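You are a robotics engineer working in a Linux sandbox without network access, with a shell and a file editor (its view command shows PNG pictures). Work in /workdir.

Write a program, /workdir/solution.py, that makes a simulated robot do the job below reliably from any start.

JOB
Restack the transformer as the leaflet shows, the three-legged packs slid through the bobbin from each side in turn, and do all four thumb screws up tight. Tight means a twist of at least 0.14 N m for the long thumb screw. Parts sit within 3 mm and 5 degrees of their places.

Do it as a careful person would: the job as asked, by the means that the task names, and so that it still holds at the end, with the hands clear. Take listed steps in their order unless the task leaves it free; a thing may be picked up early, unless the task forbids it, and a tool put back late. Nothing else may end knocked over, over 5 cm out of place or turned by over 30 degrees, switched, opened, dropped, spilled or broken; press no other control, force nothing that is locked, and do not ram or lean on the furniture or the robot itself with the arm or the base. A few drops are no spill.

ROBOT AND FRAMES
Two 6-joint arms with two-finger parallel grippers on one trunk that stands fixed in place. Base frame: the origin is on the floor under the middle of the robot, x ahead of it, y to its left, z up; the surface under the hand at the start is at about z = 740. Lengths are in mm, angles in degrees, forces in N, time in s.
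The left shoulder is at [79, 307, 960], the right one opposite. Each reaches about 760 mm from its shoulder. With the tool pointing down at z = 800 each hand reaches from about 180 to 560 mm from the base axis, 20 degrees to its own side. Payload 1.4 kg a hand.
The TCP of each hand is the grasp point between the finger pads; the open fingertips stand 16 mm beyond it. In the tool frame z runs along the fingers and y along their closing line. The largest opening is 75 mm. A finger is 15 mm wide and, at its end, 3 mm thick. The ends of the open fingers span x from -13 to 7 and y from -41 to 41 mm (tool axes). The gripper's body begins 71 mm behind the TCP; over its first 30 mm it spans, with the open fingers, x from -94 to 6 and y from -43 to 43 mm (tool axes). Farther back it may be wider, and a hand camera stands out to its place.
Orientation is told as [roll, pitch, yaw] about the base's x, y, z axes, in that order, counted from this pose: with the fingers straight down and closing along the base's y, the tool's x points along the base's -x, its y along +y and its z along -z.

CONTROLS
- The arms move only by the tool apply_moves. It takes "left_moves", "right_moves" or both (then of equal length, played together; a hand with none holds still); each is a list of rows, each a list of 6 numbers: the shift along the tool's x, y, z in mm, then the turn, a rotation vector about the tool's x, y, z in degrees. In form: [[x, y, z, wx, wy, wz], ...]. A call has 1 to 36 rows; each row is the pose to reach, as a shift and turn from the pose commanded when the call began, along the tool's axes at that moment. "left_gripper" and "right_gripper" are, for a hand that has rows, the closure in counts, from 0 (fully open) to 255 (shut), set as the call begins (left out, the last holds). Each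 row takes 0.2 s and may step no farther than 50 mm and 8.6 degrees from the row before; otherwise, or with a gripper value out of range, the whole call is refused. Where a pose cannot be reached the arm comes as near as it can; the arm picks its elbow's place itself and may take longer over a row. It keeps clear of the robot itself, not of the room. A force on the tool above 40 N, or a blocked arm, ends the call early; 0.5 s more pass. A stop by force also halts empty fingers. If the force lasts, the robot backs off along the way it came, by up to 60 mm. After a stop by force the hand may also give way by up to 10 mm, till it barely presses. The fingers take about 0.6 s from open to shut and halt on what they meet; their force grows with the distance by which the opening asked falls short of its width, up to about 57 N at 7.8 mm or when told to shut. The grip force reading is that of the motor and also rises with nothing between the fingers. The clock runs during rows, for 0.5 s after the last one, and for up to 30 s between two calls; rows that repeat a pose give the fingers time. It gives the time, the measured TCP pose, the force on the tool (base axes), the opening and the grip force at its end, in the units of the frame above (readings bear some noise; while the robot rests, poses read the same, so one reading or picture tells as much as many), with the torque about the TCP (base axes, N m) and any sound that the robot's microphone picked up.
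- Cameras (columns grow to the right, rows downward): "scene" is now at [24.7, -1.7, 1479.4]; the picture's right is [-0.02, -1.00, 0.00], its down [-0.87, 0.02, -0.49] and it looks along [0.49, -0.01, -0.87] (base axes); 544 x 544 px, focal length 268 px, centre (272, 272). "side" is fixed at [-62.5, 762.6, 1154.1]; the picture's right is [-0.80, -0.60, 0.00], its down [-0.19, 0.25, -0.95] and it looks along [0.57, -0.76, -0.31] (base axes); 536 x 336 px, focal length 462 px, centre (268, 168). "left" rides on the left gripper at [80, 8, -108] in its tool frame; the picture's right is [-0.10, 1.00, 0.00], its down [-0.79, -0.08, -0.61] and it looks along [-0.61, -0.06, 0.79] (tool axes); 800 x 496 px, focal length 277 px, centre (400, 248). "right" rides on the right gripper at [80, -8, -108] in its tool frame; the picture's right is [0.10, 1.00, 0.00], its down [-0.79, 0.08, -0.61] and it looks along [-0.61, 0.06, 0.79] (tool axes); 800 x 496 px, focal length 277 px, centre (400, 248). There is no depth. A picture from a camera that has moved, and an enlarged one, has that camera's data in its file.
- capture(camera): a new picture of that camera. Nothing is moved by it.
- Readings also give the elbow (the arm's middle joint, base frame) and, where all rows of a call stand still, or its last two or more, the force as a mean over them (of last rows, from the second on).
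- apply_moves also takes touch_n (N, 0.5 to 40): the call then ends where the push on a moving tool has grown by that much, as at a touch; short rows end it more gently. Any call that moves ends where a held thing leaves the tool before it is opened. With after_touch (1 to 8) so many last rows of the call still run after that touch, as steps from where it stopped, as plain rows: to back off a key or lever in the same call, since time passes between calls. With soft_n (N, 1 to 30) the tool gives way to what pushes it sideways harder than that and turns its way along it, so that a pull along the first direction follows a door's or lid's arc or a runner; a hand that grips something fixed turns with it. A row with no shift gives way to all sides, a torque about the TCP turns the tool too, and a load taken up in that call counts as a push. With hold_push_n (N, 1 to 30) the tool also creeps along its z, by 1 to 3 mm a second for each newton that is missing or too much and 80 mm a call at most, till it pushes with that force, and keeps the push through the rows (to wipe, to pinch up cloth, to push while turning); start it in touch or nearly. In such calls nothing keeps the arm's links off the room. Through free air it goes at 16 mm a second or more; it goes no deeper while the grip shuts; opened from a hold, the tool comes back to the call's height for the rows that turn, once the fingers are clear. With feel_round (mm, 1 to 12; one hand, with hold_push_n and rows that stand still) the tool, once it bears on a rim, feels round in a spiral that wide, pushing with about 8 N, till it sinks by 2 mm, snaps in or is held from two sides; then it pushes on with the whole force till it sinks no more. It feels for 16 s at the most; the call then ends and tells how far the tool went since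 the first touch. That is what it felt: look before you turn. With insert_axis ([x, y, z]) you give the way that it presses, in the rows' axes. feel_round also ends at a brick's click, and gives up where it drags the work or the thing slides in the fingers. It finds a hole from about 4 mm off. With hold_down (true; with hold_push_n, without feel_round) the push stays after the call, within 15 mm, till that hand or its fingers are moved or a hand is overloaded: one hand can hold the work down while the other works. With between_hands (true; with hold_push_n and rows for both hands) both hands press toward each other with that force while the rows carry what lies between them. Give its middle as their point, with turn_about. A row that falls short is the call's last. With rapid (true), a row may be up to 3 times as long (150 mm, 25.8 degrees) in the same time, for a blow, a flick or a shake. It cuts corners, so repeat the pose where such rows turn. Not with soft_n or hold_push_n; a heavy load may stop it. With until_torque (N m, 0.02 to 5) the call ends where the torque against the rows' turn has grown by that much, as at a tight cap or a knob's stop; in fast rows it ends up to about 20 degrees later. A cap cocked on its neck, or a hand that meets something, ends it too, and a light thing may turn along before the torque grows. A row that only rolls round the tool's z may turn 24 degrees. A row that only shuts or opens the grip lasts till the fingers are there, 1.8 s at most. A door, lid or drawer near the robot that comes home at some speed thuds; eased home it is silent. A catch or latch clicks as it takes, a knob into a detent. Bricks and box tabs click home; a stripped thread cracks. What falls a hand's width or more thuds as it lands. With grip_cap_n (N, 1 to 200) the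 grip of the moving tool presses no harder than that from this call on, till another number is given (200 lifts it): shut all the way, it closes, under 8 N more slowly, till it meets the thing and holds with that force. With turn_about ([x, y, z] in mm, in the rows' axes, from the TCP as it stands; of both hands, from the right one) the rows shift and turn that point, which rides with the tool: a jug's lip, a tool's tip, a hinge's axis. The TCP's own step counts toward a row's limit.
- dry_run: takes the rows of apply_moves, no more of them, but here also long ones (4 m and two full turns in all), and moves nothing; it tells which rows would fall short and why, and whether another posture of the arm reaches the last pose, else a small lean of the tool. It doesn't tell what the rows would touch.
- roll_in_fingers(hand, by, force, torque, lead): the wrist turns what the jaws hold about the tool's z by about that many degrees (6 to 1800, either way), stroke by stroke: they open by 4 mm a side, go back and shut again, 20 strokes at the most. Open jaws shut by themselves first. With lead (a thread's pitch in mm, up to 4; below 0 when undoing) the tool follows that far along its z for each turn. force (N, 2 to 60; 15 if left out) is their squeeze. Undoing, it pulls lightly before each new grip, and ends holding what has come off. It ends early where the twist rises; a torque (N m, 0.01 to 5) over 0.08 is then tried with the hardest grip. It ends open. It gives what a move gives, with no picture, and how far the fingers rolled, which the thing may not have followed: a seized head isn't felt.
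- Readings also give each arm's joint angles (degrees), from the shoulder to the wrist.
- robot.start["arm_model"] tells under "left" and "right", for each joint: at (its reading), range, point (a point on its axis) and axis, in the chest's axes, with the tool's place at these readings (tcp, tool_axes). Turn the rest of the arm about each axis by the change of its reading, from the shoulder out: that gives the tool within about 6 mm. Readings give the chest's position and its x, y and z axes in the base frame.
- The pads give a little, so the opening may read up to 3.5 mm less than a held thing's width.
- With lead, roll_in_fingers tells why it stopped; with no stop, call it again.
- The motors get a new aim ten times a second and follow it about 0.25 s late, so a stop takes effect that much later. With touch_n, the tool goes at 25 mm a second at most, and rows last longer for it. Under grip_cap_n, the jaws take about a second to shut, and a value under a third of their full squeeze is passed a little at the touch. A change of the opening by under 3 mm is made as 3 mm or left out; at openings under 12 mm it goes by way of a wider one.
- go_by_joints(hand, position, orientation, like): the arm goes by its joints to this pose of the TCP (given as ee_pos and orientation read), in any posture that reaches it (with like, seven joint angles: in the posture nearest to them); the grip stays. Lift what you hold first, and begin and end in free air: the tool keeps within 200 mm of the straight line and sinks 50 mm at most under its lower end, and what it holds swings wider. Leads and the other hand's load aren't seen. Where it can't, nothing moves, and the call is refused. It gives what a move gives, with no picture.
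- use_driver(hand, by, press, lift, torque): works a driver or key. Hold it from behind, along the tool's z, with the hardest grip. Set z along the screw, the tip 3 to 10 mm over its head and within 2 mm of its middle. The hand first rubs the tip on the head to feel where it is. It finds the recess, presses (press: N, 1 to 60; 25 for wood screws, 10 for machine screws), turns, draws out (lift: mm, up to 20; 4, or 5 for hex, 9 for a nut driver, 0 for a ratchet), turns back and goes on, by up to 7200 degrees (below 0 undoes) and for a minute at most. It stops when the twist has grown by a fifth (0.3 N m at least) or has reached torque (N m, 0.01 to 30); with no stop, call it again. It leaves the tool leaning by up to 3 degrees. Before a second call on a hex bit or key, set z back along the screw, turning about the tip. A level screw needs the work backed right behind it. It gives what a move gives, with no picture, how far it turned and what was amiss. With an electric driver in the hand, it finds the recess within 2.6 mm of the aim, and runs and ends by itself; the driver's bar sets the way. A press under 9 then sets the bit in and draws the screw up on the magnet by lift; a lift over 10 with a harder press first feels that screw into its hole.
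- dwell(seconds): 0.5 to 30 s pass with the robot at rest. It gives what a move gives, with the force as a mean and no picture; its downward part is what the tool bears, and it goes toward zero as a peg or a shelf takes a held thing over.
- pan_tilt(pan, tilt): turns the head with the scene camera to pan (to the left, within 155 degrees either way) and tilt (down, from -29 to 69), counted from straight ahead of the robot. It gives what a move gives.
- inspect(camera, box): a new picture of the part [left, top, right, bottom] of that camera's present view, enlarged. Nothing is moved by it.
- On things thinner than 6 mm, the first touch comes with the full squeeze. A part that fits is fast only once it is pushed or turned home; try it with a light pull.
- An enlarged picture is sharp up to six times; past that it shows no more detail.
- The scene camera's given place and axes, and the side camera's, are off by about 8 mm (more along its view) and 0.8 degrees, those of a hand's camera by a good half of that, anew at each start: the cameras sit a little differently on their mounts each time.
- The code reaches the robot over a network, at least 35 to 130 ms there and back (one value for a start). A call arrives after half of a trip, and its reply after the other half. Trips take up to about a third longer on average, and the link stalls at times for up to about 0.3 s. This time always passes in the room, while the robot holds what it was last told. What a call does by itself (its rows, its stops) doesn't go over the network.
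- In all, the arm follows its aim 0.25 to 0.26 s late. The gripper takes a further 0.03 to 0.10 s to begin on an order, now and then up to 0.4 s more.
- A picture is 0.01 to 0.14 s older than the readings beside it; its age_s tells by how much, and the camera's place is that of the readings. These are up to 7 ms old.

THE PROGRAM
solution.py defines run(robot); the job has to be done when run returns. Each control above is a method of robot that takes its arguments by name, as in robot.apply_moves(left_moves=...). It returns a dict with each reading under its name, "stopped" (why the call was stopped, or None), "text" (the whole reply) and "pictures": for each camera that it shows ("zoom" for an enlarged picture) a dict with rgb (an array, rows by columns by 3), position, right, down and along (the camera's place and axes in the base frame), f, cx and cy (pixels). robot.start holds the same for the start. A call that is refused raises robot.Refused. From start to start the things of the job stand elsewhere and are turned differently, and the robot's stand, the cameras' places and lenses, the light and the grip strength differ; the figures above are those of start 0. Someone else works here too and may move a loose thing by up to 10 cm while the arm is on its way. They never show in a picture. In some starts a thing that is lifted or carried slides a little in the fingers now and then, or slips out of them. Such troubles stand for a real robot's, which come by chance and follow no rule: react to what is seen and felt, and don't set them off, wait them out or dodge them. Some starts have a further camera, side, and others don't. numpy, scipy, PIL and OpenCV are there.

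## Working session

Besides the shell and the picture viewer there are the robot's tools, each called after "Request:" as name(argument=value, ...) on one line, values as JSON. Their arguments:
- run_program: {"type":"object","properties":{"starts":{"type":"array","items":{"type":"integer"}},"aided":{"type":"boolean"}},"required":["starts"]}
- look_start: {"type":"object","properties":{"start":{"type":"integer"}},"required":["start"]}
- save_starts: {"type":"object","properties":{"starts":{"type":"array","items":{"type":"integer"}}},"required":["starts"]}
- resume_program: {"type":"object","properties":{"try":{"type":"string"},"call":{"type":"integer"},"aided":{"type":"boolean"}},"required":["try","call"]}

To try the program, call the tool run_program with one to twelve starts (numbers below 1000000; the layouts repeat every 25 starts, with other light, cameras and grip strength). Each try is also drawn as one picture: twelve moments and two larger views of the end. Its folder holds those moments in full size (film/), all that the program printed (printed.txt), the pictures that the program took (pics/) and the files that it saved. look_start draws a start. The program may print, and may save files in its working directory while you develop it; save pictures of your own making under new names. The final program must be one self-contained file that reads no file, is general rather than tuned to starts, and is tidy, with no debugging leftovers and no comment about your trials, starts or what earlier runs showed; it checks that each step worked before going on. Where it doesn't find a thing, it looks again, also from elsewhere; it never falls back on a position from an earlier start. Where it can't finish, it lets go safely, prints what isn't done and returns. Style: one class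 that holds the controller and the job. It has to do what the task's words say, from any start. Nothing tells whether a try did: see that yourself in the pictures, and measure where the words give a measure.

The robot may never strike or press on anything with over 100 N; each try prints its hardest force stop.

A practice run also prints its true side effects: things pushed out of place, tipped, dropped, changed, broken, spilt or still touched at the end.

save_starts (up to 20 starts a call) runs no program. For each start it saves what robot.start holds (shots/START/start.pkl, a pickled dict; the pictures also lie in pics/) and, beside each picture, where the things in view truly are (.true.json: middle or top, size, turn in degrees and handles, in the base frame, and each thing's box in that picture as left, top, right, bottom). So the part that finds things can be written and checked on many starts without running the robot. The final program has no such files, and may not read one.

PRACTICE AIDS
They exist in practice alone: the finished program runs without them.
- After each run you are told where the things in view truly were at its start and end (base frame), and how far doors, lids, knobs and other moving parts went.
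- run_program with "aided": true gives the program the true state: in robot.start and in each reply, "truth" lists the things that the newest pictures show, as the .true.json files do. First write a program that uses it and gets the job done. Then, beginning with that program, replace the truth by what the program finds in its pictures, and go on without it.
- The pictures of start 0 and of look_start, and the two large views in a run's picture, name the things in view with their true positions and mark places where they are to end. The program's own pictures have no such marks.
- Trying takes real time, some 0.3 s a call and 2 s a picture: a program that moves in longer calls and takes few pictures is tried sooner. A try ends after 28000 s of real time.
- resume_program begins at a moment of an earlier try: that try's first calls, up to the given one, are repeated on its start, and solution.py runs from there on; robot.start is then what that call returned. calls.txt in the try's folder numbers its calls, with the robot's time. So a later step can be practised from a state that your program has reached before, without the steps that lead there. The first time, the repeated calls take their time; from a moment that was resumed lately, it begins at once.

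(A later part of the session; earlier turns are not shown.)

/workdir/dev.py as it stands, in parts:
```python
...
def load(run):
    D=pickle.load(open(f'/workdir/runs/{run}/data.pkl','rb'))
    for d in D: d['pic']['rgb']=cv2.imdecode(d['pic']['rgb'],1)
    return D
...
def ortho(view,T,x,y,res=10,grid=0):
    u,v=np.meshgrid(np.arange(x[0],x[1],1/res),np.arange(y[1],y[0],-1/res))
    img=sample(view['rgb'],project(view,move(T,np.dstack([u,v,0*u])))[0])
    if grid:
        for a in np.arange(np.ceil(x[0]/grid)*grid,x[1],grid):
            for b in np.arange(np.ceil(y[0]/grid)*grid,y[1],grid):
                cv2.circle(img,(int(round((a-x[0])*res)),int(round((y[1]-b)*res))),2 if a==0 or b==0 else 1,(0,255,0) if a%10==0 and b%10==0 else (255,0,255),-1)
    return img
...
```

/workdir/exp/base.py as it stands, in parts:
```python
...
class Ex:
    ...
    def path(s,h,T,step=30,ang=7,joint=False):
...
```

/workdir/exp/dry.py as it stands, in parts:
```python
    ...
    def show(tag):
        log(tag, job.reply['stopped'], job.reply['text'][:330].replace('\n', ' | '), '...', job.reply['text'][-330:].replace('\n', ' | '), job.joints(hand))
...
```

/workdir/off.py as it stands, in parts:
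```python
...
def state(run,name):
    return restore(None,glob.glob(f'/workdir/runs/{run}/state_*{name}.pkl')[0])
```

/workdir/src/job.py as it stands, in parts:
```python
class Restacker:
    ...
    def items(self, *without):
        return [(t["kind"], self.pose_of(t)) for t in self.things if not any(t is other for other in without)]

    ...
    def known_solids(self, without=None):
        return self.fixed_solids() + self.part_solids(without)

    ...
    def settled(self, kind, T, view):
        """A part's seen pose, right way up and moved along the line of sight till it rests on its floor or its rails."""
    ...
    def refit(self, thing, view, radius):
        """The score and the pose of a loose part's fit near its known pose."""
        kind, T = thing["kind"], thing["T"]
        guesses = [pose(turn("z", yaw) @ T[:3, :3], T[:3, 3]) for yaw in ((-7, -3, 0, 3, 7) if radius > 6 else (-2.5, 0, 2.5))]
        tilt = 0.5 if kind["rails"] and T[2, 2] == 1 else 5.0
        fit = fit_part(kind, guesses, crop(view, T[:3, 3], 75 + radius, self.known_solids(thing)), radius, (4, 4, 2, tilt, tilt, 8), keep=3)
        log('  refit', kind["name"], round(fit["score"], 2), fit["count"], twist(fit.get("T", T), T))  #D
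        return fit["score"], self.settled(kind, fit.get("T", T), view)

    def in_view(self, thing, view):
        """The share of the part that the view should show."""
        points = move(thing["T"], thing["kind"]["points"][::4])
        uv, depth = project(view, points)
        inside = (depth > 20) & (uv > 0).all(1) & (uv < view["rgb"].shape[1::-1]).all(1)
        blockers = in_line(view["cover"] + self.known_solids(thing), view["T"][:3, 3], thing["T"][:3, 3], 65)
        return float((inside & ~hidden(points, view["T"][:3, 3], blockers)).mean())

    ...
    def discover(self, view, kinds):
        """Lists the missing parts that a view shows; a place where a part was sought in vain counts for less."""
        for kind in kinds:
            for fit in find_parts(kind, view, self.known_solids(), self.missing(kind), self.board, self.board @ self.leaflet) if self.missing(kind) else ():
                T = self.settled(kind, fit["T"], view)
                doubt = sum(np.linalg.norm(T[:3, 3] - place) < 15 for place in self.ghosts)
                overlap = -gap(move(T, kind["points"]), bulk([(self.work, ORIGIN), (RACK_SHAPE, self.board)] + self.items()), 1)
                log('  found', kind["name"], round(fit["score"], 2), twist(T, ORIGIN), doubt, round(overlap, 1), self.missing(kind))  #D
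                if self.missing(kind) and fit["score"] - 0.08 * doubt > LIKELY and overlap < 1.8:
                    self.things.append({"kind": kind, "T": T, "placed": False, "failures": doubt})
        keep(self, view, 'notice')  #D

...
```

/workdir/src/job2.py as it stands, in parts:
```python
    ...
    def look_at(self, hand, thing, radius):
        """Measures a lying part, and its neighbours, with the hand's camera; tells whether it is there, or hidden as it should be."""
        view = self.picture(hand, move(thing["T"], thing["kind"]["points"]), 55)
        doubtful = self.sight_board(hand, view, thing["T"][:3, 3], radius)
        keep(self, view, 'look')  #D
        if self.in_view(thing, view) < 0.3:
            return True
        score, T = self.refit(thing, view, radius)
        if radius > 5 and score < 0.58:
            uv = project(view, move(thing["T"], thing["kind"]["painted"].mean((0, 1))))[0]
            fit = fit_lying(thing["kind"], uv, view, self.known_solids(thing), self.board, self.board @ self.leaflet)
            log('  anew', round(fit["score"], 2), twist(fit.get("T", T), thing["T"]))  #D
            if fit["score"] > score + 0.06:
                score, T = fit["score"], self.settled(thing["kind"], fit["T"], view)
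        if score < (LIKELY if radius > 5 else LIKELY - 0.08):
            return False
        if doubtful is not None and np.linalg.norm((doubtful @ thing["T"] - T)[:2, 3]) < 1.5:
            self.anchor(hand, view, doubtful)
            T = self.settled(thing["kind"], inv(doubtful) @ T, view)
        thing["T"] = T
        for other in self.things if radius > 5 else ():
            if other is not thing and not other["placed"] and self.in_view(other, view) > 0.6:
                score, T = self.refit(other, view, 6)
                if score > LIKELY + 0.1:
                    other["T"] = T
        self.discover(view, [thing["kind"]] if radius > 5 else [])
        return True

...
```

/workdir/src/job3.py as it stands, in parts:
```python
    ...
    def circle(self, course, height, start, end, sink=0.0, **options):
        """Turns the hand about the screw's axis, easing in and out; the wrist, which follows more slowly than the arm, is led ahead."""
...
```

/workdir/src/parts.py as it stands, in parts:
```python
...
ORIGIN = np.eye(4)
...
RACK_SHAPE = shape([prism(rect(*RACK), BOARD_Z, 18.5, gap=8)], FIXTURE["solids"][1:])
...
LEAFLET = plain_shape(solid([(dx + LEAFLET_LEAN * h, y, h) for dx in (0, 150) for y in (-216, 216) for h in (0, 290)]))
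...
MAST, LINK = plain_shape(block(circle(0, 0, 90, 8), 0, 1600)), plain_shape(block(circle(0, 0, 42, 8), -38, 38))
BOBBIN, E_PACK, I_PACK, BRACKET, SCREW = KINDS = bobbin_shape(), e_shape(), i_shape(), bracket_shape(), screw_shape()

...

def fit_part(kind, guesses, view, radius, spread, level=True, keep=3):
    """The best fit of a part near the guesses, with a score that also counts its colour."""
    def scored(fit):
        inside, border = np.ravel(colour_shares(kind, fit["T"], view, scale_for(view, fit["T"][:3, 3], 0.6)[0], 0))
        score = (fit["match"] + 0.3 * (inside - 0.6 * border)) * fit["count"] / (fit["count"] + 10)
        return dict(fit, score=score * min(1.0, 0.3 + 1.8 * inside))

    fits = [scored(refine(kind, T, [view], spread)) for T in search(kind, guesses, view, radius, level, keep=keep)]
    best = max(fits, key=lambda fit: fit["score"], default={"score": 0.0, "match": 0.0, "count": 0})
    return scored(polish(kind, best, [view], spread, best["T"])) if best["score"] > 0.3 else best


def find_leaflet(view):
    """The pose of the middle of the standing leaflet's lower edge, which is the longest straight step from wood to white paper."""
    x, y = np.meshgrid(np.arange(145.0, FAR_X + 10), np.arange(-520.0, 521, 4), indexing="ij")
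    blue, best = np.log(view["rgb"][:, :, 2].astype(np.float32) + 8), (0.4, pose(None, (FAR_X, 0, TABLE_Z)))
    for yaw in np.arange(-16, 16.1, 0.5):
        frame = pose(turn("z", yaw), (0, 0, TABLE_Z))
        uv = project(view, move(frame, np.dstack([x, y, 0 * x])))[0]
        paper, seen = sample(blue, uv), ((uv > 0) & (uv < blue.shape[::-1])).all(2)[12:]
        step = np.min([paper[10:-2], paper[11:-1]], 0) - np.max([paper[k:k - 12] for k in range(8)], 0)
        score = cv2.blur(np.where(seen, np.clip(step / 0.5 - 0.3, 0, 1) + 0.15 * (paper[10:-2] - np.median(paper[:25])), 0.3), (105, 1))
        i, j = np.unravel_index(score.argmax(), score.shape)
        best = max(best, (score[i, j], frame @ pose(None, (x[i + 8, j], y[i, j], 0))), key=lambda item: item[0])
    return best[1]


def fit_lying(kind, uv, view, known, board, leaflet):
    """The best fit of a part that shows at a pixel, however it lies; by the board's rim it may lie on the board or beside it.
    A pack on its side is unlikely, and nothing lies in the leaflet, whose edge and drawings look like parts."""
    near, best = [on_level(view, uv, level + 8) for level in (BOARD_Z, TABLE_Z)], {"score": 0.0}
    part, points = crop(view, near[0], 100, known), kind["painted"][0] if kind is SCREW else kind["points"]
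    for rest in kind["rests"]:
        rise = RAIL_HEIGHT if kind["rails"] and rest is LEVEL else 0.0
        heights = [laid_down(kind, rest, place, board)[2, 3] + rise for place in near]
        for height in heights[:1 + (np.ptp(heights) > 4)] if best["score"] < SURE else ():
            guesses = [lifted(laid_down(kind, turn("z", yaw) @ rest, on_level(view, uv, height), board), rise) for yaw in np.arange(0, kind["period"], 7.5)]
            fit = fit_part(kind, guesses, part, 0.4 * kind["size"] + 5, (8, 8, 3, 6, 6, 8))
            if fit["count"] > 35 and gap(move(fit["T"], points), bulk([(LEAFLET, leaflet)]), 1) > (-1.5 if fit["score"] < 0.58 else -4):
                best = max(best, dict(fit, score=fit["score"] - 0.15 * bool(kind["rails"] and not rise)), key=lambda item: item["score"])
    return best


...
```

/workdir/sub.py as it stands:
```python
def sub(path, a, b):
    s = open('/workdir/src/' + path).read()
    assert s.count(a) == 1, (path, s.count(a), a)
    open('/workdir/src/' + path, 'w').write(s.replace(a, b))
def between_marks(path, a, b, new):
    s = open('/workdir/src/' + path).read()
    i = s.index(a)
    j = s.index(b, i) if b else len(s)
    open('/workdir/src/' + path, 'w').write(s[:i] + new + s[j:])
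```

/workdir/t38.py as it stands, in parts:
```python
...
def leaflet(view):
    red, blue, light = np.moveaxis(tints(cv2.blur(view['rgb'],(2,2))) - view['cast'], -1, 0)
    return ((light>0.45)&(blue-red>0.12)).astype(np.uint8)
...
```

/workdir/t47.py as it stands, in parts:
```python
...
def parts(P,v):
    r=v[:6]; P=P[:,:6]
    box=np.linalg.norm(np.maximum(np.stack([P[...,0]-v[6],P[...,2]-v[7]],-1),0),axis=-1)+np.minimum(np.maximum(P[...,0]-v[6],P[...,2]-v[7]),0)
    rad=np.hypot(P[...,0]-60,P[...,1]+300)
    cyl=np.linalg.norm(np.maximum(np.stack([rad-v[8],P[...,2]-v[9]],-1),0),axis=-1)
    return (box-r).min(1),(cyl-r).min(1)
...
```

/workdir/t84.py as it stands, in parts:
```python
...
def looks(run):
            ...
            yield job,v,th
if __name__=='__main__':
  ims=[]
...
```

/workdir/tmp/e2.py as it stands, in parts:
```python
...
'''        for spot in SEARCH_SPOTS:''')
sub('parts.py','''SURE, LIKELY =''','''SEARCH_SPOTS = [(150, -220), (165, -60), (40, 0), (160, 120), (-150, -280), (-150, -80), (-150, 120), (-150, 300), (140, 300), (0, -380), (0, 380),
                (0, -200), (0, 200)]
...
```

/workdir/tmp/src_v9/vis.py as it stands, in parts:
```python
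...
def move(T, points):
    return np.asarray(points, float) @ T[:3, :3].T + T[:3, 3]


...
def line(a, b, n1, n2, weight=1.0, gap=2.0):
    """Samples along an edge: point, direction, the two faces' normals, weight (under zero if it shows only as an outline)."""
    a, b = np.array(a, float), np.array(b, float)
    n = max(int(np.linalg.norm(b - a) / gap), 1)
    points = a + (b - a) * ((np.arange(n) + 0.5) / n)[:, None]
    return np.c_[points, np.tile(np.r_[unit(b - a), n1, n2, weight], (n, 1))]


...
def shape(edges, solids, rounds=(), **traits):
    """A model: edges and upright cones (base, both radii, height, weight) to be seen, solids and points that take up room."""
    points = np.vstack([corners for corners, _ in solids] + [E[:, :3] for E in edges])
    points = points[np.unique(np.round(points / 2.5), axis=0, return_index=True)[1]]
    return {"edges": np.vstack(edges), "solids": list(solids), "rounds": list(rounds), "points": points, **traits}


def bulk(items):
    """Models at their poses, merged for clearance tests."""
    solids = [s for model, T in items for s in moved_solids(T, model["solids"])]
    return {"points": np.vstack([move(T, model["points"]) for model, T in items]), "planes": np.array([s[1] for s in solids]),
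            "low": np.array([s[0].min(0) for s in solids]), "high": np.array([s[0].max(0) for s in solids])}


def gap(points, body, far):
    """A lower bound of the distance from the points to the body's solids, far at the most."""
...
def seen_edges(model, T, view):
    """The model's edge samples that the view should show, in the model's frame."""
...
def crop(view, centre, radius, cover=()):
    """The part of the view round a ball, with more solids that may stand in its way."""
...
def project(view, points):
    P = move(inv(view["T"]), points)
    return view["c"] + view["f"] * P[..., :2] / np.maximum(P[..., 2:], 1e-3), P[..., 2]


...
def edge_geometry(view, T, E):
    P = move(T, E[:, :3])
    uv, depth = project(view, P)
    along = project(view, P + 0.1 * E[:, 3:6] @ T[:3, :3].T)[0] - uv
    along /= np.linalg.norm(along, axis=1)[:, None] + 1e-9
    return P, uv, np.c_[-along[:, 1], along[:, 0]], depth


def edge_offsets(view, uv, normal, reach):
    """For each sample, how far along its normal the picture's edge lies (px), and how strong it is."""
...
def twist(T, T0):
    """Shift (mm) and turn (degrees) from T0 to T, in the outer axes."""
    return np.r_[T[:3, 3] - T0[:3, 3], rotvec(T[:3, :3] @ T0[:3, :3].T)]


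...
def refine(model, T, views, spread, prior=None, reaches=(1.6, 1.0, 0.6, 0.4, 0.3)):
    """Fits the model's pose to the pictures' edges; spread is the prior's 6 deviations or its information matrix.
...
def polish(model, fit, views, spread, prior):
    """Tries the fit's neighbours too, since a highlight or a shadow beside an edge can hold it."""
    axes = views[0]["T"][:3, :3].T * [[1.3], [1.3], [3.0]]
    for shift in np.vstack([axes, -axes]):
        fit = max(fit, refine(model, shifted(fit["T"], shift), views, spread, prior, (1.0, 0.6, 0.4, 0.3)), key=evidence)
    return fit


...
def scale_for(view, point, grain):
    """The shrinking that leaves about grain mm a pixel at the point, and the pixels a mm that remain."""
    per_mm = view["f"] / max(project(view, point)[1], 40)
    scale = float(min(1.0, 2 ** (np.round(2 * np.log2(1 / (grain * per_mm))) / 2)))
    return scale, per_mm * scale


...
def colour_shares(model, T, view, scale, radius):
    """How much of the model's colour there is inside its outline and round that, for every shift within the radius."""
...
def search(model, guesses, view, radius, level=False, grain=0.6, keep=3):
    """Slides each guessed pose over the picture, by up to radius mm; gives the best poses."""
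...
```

View /workdir/tmp/a.png

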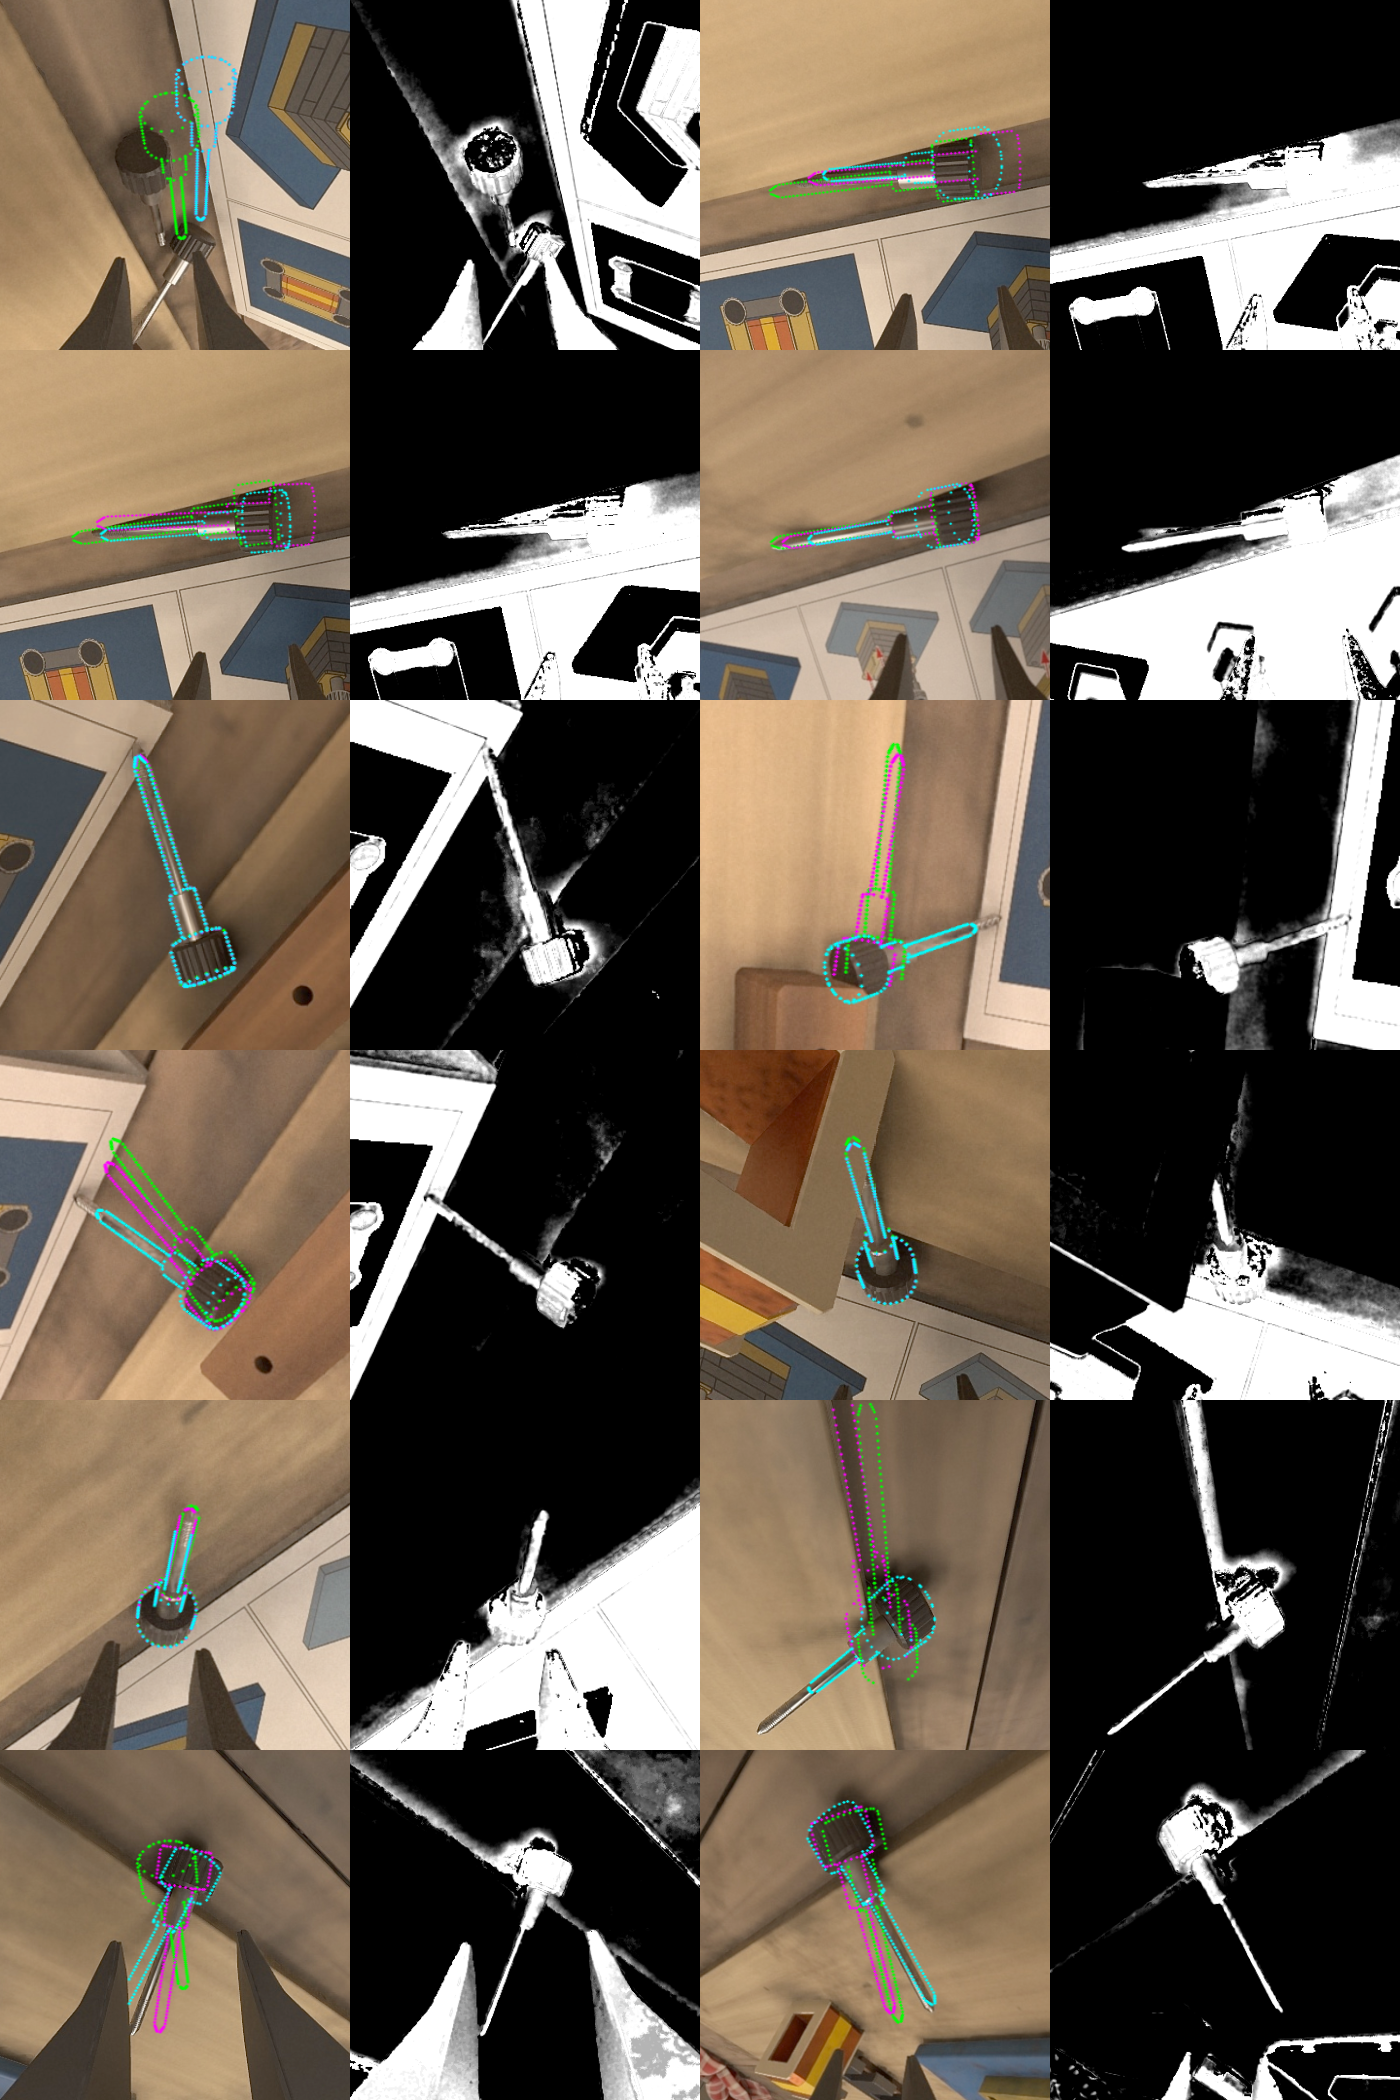

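```bash
cd /workdir && python3 - <<'E'
from sub import *
between_marks('parts.py','def fit_part(','def find_leaflet(','''def fluted(T, view):
    """How clearly the flutes show on the head of a screw at T, in a view that is near enough for them."""
    E, per_mm = seen_edges(FLUTES, T, view), view["f"] / project(view, T[:3, 3])[1]
    if per_mm < 2 or not len(E):
        return 0.0
    _, uv, normal, _ = edge_geometry(view, T, E)
    return edge_offsets(view, uv, normal, 0.7 * per_mm)[1].sum() / (len(E) + 4)


def fit_part(kind, guesses, view, radius, spread):
    """The best fit of a part near the guesses, with a score that also counts its colour, and a screw's flutes."""
    def scored(fit):
        inside, border = np.ravel(colour_shares(kind, fit["T"], view, scale_for(view, fit["T"][:3, 3], 0.6)[0], 0))
        score = (fit["match"] + 0.3 * (inside - 0.6 * border)) * fit["count"] / (fit["count"] + 10)
        return dict(fit, score=score * min(1.0, 0.3 + 1.8 * inside) + (0.25 * fluted(fit["T"], view) if kind is SCREW else 0))

    fits = [scored(refine(kind, T, [view], spread)) for T in search(kind, guesses, view, radius, True, keep=KEEP if kind is SCREW else 3)]
    best = max(fits, key=lambda fit: fit["score"], default={"score": 0.0, "match": 0.0, "count": 0})
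    return scored(polish(kind, best, [view], spread, best["T"])) if best["score"] > 0.3 else best


''')
sub('job.py','(4, 4, 2, tilt, tilt, 8), keep=3)','(4, 4, 2, tilt, tilt, 8))')
sub('parts.py','''BOBBIN, E_PACK, I_PACK, BRACKET, SCREW = KINDS''','''FLUTES = shape([line((*8.9 * n[:2], -4.5), (*8.9 * n[:2], 4.5), n, n, gap=1.5) for n in np.c_[circle(0, 0, 1, 16), np.zeros(16)]], [])
KEEP = 6
BOBBIN, E_PACK, I_PACK, BRACKET, SCREW = KINDS''')
E
grep -n "fit_part(" src/*.py | cut -c1-150
cat > t85.py <<'E'
exec(open('/workdir/t84.py').read().split("if __name__")[0])
import itertools
cases=[]
if not os.path.exists('screwlooks.pkl'):
    for run in sorted(os.path.basename(p) for p in glob.glob('/workdir/runs/044_start*')):
        prev=-9
        for job,v,th in looks(run):
            if th['kind'] is SCREW and v['truth'] and v['foot'] is not None:
                v['cache']={}
                cases.append((run,dict(v,rgb=cv2.imencode('.png',v['rgb'])[1]),[t is th for t in job.things].index(True),job.leaflet,job.board))
    pickle.dump(cases,open('screwlooks.pkl','wb')); print(len(cases)); sys.exit()
cases=pickle.load(open('screwlooks.pkl','rb'))
job=state('044_start0','p1'); real=fluted
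for run,v,i,job.leaflet,job.board in cases[int(sys.argv[1])::2]:
    v['rgb']=cv2.imdecode(v['rgb'],1); job.things=[dict(t,kind=KINDS[t['kind']]) for t in v['things']]; th=job.things[i]
    if job.in_view(th,v)<0.3: continue
    tr=[np.array(t['centre'])-v['foot'] for t in v['truth'] if 'long' in t['name']]
    err=lambda T:min(np.linalg.norm((move(T,(0,0,-27))-p)[:2]) for p in tr)
    out='%s:%d prior %.0f'%(run[9:],v['call'],err(th['T']))
    for fluted,KEEP in ((lambda T,v:0,3),(real,6)):
        s1,T1=job.refit(th,v,12); out+=' | %.2f e%.0f'%(s1,err(T1))
        if fluted is real: out+=' fl %.2f'%real(T1,v)
        if s1<0.66:
            f2=fit_lying(SCREW,project(v,th['T'][:3,3])[0],v,job.known_solids(th),job.board,job.leaflet); out+=' anew %.2f e%.0f'%(f2['score'],err(job.settled(SCREW,f2.get('T',T1),v)))
    print(out,flush=True)
E
export OMP_NUM_THREADS=1 OPENBLAS_NUM_THREADS=1; rm -f tmp/screwlooks.pkl; python3 t85.py 0; (python3 t85.py 0 > tmp/o1.txt 2>&1 &); python3 t85.py 1 > tmp/o2.txt 2>&1; sleep 8; cat tmp/o1.txt tmp/o2.txt | sort -t: -k1,1n -k2,2n | grep -v -E "\| 0\.[6-9]. e[0-3] \| 0\.[6-9]. e[0-3] fl 0\...$"
```

```text
src/job.py:454:        fit = fit_part(kind, guesses, crop(view, T[:3, 3], 75 + radius, self.known_solids(thing)), radius, (4, 4, 2, tilt, tilt, 8))
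src/parts.py:219:def fit_part(kind, guesses, view, radius, spread):
src/parts.py:256:            fit = fit_part(kind, guesses, part, 0.4 * kind["size"] + 5, (8, 8, 3, 6, 6, 8))
99
0:67 prior 1 | 0.56 e1 anew 0.56 e1 | 0.75 e1 fl 0.74
0:69 prior 1 | 0.60 e0 anew 0.47 e41 | 0.76 e0 fl 0.66
0:82 prior 1 | 0.49 e2 anew 0.50 e2 | 0.62 e2 fl 0.51 anew 0.62 e2
0:100 prior 1 | 0.65 e1 anew 0.62 e1 | 0.85 e1 fl 0.74
0:109 prior 62 | 0.50 e73 anew 0.00 e73 | 0.59 e73 fl 0.35 anew 0.00 e73
1:62 prior 2 | 0.55 e1 anew 0.54 e1 | 0.70 e1 fl 0.62
1:66 prior 1 | 0.43 e12 anew 0.43 e12 | 0.61 e12 fl 0.62 anew 0.63 e13
1:71 prior 3 | 0.53 e1 anew 0.53 e1 | 0.73 e2 fl 0.77
1:73 prior 0 | 0.53 e2 anew 0.46 e1 | 0.72 e2 fl 0.78
1:90 prior 1 | 0.50 e1 anew 0.49 e1 | 0.65 e1 fl 0.62 anew 0.64 e1
1:92 prior 2 | 0.53 e2 anew 0.55 e2 | 0.68 e2 fl 0.63
8:48 prior 1 | 0.57 e1 anew 0.57 e1 | 0.75 e1 fl 0.71
8:121 prior 33 | 0.38 e42 anew 0.51 e5 | 0.49 e42 fl 0.46 anew 0.65 e5
8:125 prior 5 | 0.37 e4 anew 0.63 e4 | 0.47 e8 fl 0.56 anew 0.77 e4
8:130 prior 6 | 0.30 e11 anew 0.64 e2 | 0.44 e9 fl 0.57 anew 0.78 e2
10:66 prior 1 | 0.59 e3 anew 0.59 e3 | 0.75 e2 fl 0.58
10:80 prior 277 | 0.04 e278 anew 0.06 e269 | 0.08 e275 fl 0.15 anew 0.12 e303
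10:106 prior 4 | 0.63 e3 anew 0.61 e4 | 0.83 e3 fl 0.69
13:74 prior 1 | 0.63 e0 anew 0.63 e0 | 0.77 e0 fl 0.55
13:76 prior 0 | 0.60 e1 anew 0.60 e1 | 0.76 e1 fl 0.63
13:93 prior 28 | 0.37 e27 anew 0.59 e2 | 0.48 e25 fl 0.42 anew 0.73 e2
13:103 prior 10 | 0.31 e5 anew 0.54 e4 | 0.48 e1 fl 0.63 anew 0.69 e4
15:48 prior 3 | 0.44 e3 anew 0.44 e4 | 0.73 e4 fl 0.73
15:50 prior 4 | 0.65 e4 anew 0.53 e4 | 0.81 e4 fl 0.62
15:63 prior 0 | 0.66 e0 anew 0.65 e0 | 0.84 e0 fl 0.73
15:65 prior 0 | 0.62 e0 anew 0.62 e0 | 0.80 e0 fl 0.74
15:80 prior 1 | 0.62 e1 anew 0.44 e1 | 0.80 e1 fl 0.75
16:63 prior 274 | 0.03 e283 anew 0.06 e266 | 0.09 e283 fl 0.19 anew 0.16 e263
18:65 prior 1 | 0.62 e1 anew 0.65 e1 | 0.78 e1 fl 0.65
18:80 prior 1 | 0.57 e1 anew 0.58 e54 | 0.71 e1 fl 0.64
18:82 prior 1 | 0.57 e1 anew 0.58 e58 | 0.72 e1 fl 0.62
18:97 prior 15 | 0.33 e26 anew 0.00 e26 | 0.47 e25 fl 0.52 anew 0.54 e2
18:102 prior 1 | 0.55 e1 anew 0.56 e1 | 0.75 e1 fl 0.78
18:104 prior 1 | 0.57 e0 anew 0.55 e1 | 0.76 e0 fl 0.78
18:128 prior 6 | 0.46 e13 anew 0.44 e12 | 0.61 e8 fl 0.70 anew 0.63 e1
18:142 prior 7 | 0.42 e9 anew 0.45 e14 | 0.57 e8 fl 0.68 anew 0.64 e3
18:156 prior 6 | 0.46 e12 anew 0.49 e3 | 0.55 e12 fl 0.38 anew 0.69 e3
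18:158 prior 12 | 0.40 e21 anew 0.47 e23 | 0.53 e21 fl 0.49 anew 0.63 e16
19:43 prior 0 | 0.62 e0 anew 0.60 e0 | 0.80 e0 fl 0.76
19:45 prior 0 | 0.61 e0 anew 0.57 e1 | 0.80 e0 fl 0.80
19:59 prior 1 | 0.54 e2 anew 0.56 e3 | 0.70 e2 fl 0.62
19:61 prior 2 | 0.50 e2 anew 0.51 e24 | 0.66 e2 fl 0.65 anew 0.66 e24
21:65 prior 1 | 0.53 e1 anew 0.54 e1 | 0.72 e1 fl 0.75
21:67 prior 1 | 0.55 e1 anew 0.52 e1 | 0.72 e1 fl 0.68
21:90 prior 2 | 0.65 e1 anew 0.63 e1 | 0.80 e1 fl 0.61
23:64 prior 2 | 0.63 e1 anew 0.65 e56 | 0.75 e1 fl 0.56
23:66 prior 1 | 0.59 e2 anew 0.56 e79 | 0.75 e2 fl 0.62
23:81 prior 2 | 0.54 e4 anew 0.49 e12 | 0.70 e4 fl 0.70
23:83 prior 1 | 0.55 e4 anew 0.55 e4 | 0.69 e4 fl 0.57
23:187 prior 3 | 0.53 e3 anew 0.51 e3 | 0.71 e3 fl 0.70
23:208 prior 5 | 0.60 e5 anew 0.60 e5 | 0.76 e5 fl 0.62
24:68 prior 0 | 0.59 e0 anew 0.56 e1 | 0.76 e0 fl 0.68
24:84 prior 3 | 0.55 e4 anew 0.62 e4 | 0.71 e4 fl 0.65
24:86 prior 4 | 0.56 e5 anew 0.51 e5 | 0.72 e5 fl 0.65
24:90 prior 1 | 0.59 e1 anew 0.57 e1 | 0.76 e1 fl 0.74
24:93 prior 1 | 0.59 e1 anew 0.58 e1 | 0.77 e1 fl 0.48
24:111 prior 5 | 0.55 e4 anew 0.56 e4 | 0.72 e4 fl 0.67
24:114 prior 4 | 0.56 e4 anew 0.53 e3 | 0.72 e4 fl 0.66
```

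```bash
cd /workdir && python3 - <<'E'
from sub import *
sub('parts.py','''        return dict(fit, score=score * min(1.0, 0.3 + 1.8 * inside) + (0.25 * fluted(fit["T"], view) if kind is SCREW else 0))''','''        return dict(fit, score=score * min(1.0, 0.3 + 1.8 * inside) + (flute_bonus(fit["T"], view) if kind is SCREW else 0))''')
sub('parts.py','''def fluted(T, view):
    """How clearly the flutes show on the head of a screw at T, in a view that is near enough for them."""''','''def flute_bonus(T, view):
    """What the flutes on the head of a screw at T add to its score, in a view that is near enough to show them."""''')
sub('parts.py','''    return edge_offsets(view, uv, normal, 0.7 * per_mm)[1].sum() / (len(E) + 4)''','''    return 0.3 * (edge_offsets(view, uv, normal, 0.7 * per_mm)[1] - 0.35).sum() / (len(E) + 4)''')
sub('parts.py','keep=KEEP if','keep=6 if')
sub('parts.py','KEEP = 6\n','')
sub('parts.py','''def fit_lying(kind, uv''','''def in_leaflet(kind, fit, leaflet):
    """Whether a fit lies in the leaflet, whose edge and drawings look like parts; a screw's tip may lean on it."""
    points = kind["painted"][0] if kind is SCREW else kind["points"]
    return gap(move(fit["T"], points), bulk([(LEAFLET, leaflet)]), 1) < (-1.5 if fit["score"] < 0.6 else -4)


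def fit_lying(kind, uv''')
sub('parts.py','''; by the board's rim it may lie on the board or beside it.
    A pack on its side is unlikely, and nothing lies in the leaflet, whose edge and drawings look like parts."""''',''': by the board's rim, on it or beside it; a pack on its side is unlikely."""''')
sub('parts.py','''    part, points = crop(view, near[0], 100, known), kind["painted"][0] if kind is SCREW else kind["points"]
''','''    part = crop(view, near[0], 100, known)
''')
sub('parts.py','''gap(move(fit["T"], points), bulk([(LEAFLET, leaflet)]), 1) > (-1.5 if fit["score"] < 0.58 else -4):
                best''','''not in_leaflet(kind, fit, leaflet):
                best''')
sub('job.py','''        return fit["score"], self.settled(kind, fit.get("T", T), view)''','''        if not fit["count"] or in_leaflet(kind, fit, self.board @ self.leaflet):
            return 0.0, T
        return fit["score"], self.settled(kind, fit["T"], view)''')
sub('job2.py','if radius > 5 and score < 0.58:','if radius > 5 and score < (0.66 if thing["kind"] is SCREW else 0.6):')
sub('job2.py','if fit["score"] > score + 0.06:','if fit["score"] > score + (0.01 if thing["kind"] is SCREW else 0.05):')
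# duplicates
sub('job.py','''                overlap = -gap(move(T, kind["points"]), bulk([(self.work, ORIGIN), (RACK_SHAPE, self.board)] + self.items()), 1)
''','''                others = [item for item in self.items() if not (item[0] is kind is SCREW) or np.linalg.norm((item[1] - T)[:3, 3]) < 9]
                overlap = -gap(move(T, kind["points"]), bulk([(self.work, ORIGIN), (RACK_SHAPE, self.board)] + others), 1)
                listed = any(model is kind and np.linalg.norm((other - T)[:3, 3]) < 9 for model, other in self.items())
''')
sub('job.py','''                others = [item for item in self.items() if not (item[0] is kind is SCREW) or np.linalg.norm((item[1] - T)[:3, 3]) < 9]
''','''                others = [item for item in self.items() if not item[0] is kind is SCREW]
''')
sub('job.py','LIKELY and overlap < 1.8:','LIKELY and overlap < 1.8 and not listed:')
E
cat > t86.py <<'E'
exec(open('/workdir/t84.py').read().split("if __name__")[0])
ims=[]
for a in sys.argv[1:]:
    run,calls=a.split(':'); calls=[int(c) for c in calls.split(',')]
    for job,v,th in looks('044_start'+run):
        if v['call'] not in calls: continue
        im=ortho(v,job.leaflet,(-70,30),(th['T'][1,3]-job.leaflet[1,3]-50,th['T'][1,3]-job.leaflet[1,3]+50),4).astype(np.uint8).copy()
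        im[::6,280]=(255,0,0); im[::6,260]=(0,255,0); ims.append(im); print(twist(job.leaflet,ORIGIN))
show(ims,3)
E
python3 t86.py 13:93,103 23:187 18:97,128 24:90
```

```text
[189.  52. -34.   0.   0.   0.]
[189.  52. -34.   0.   0.   0.]
[188.   0. -34.   0.   0.   0.]
[188.   0. -34.   0.   0.   0.]
[188.   0. -34.   0.   0.   0.]
[189.   4. -34.   0.   0.   0.]
```

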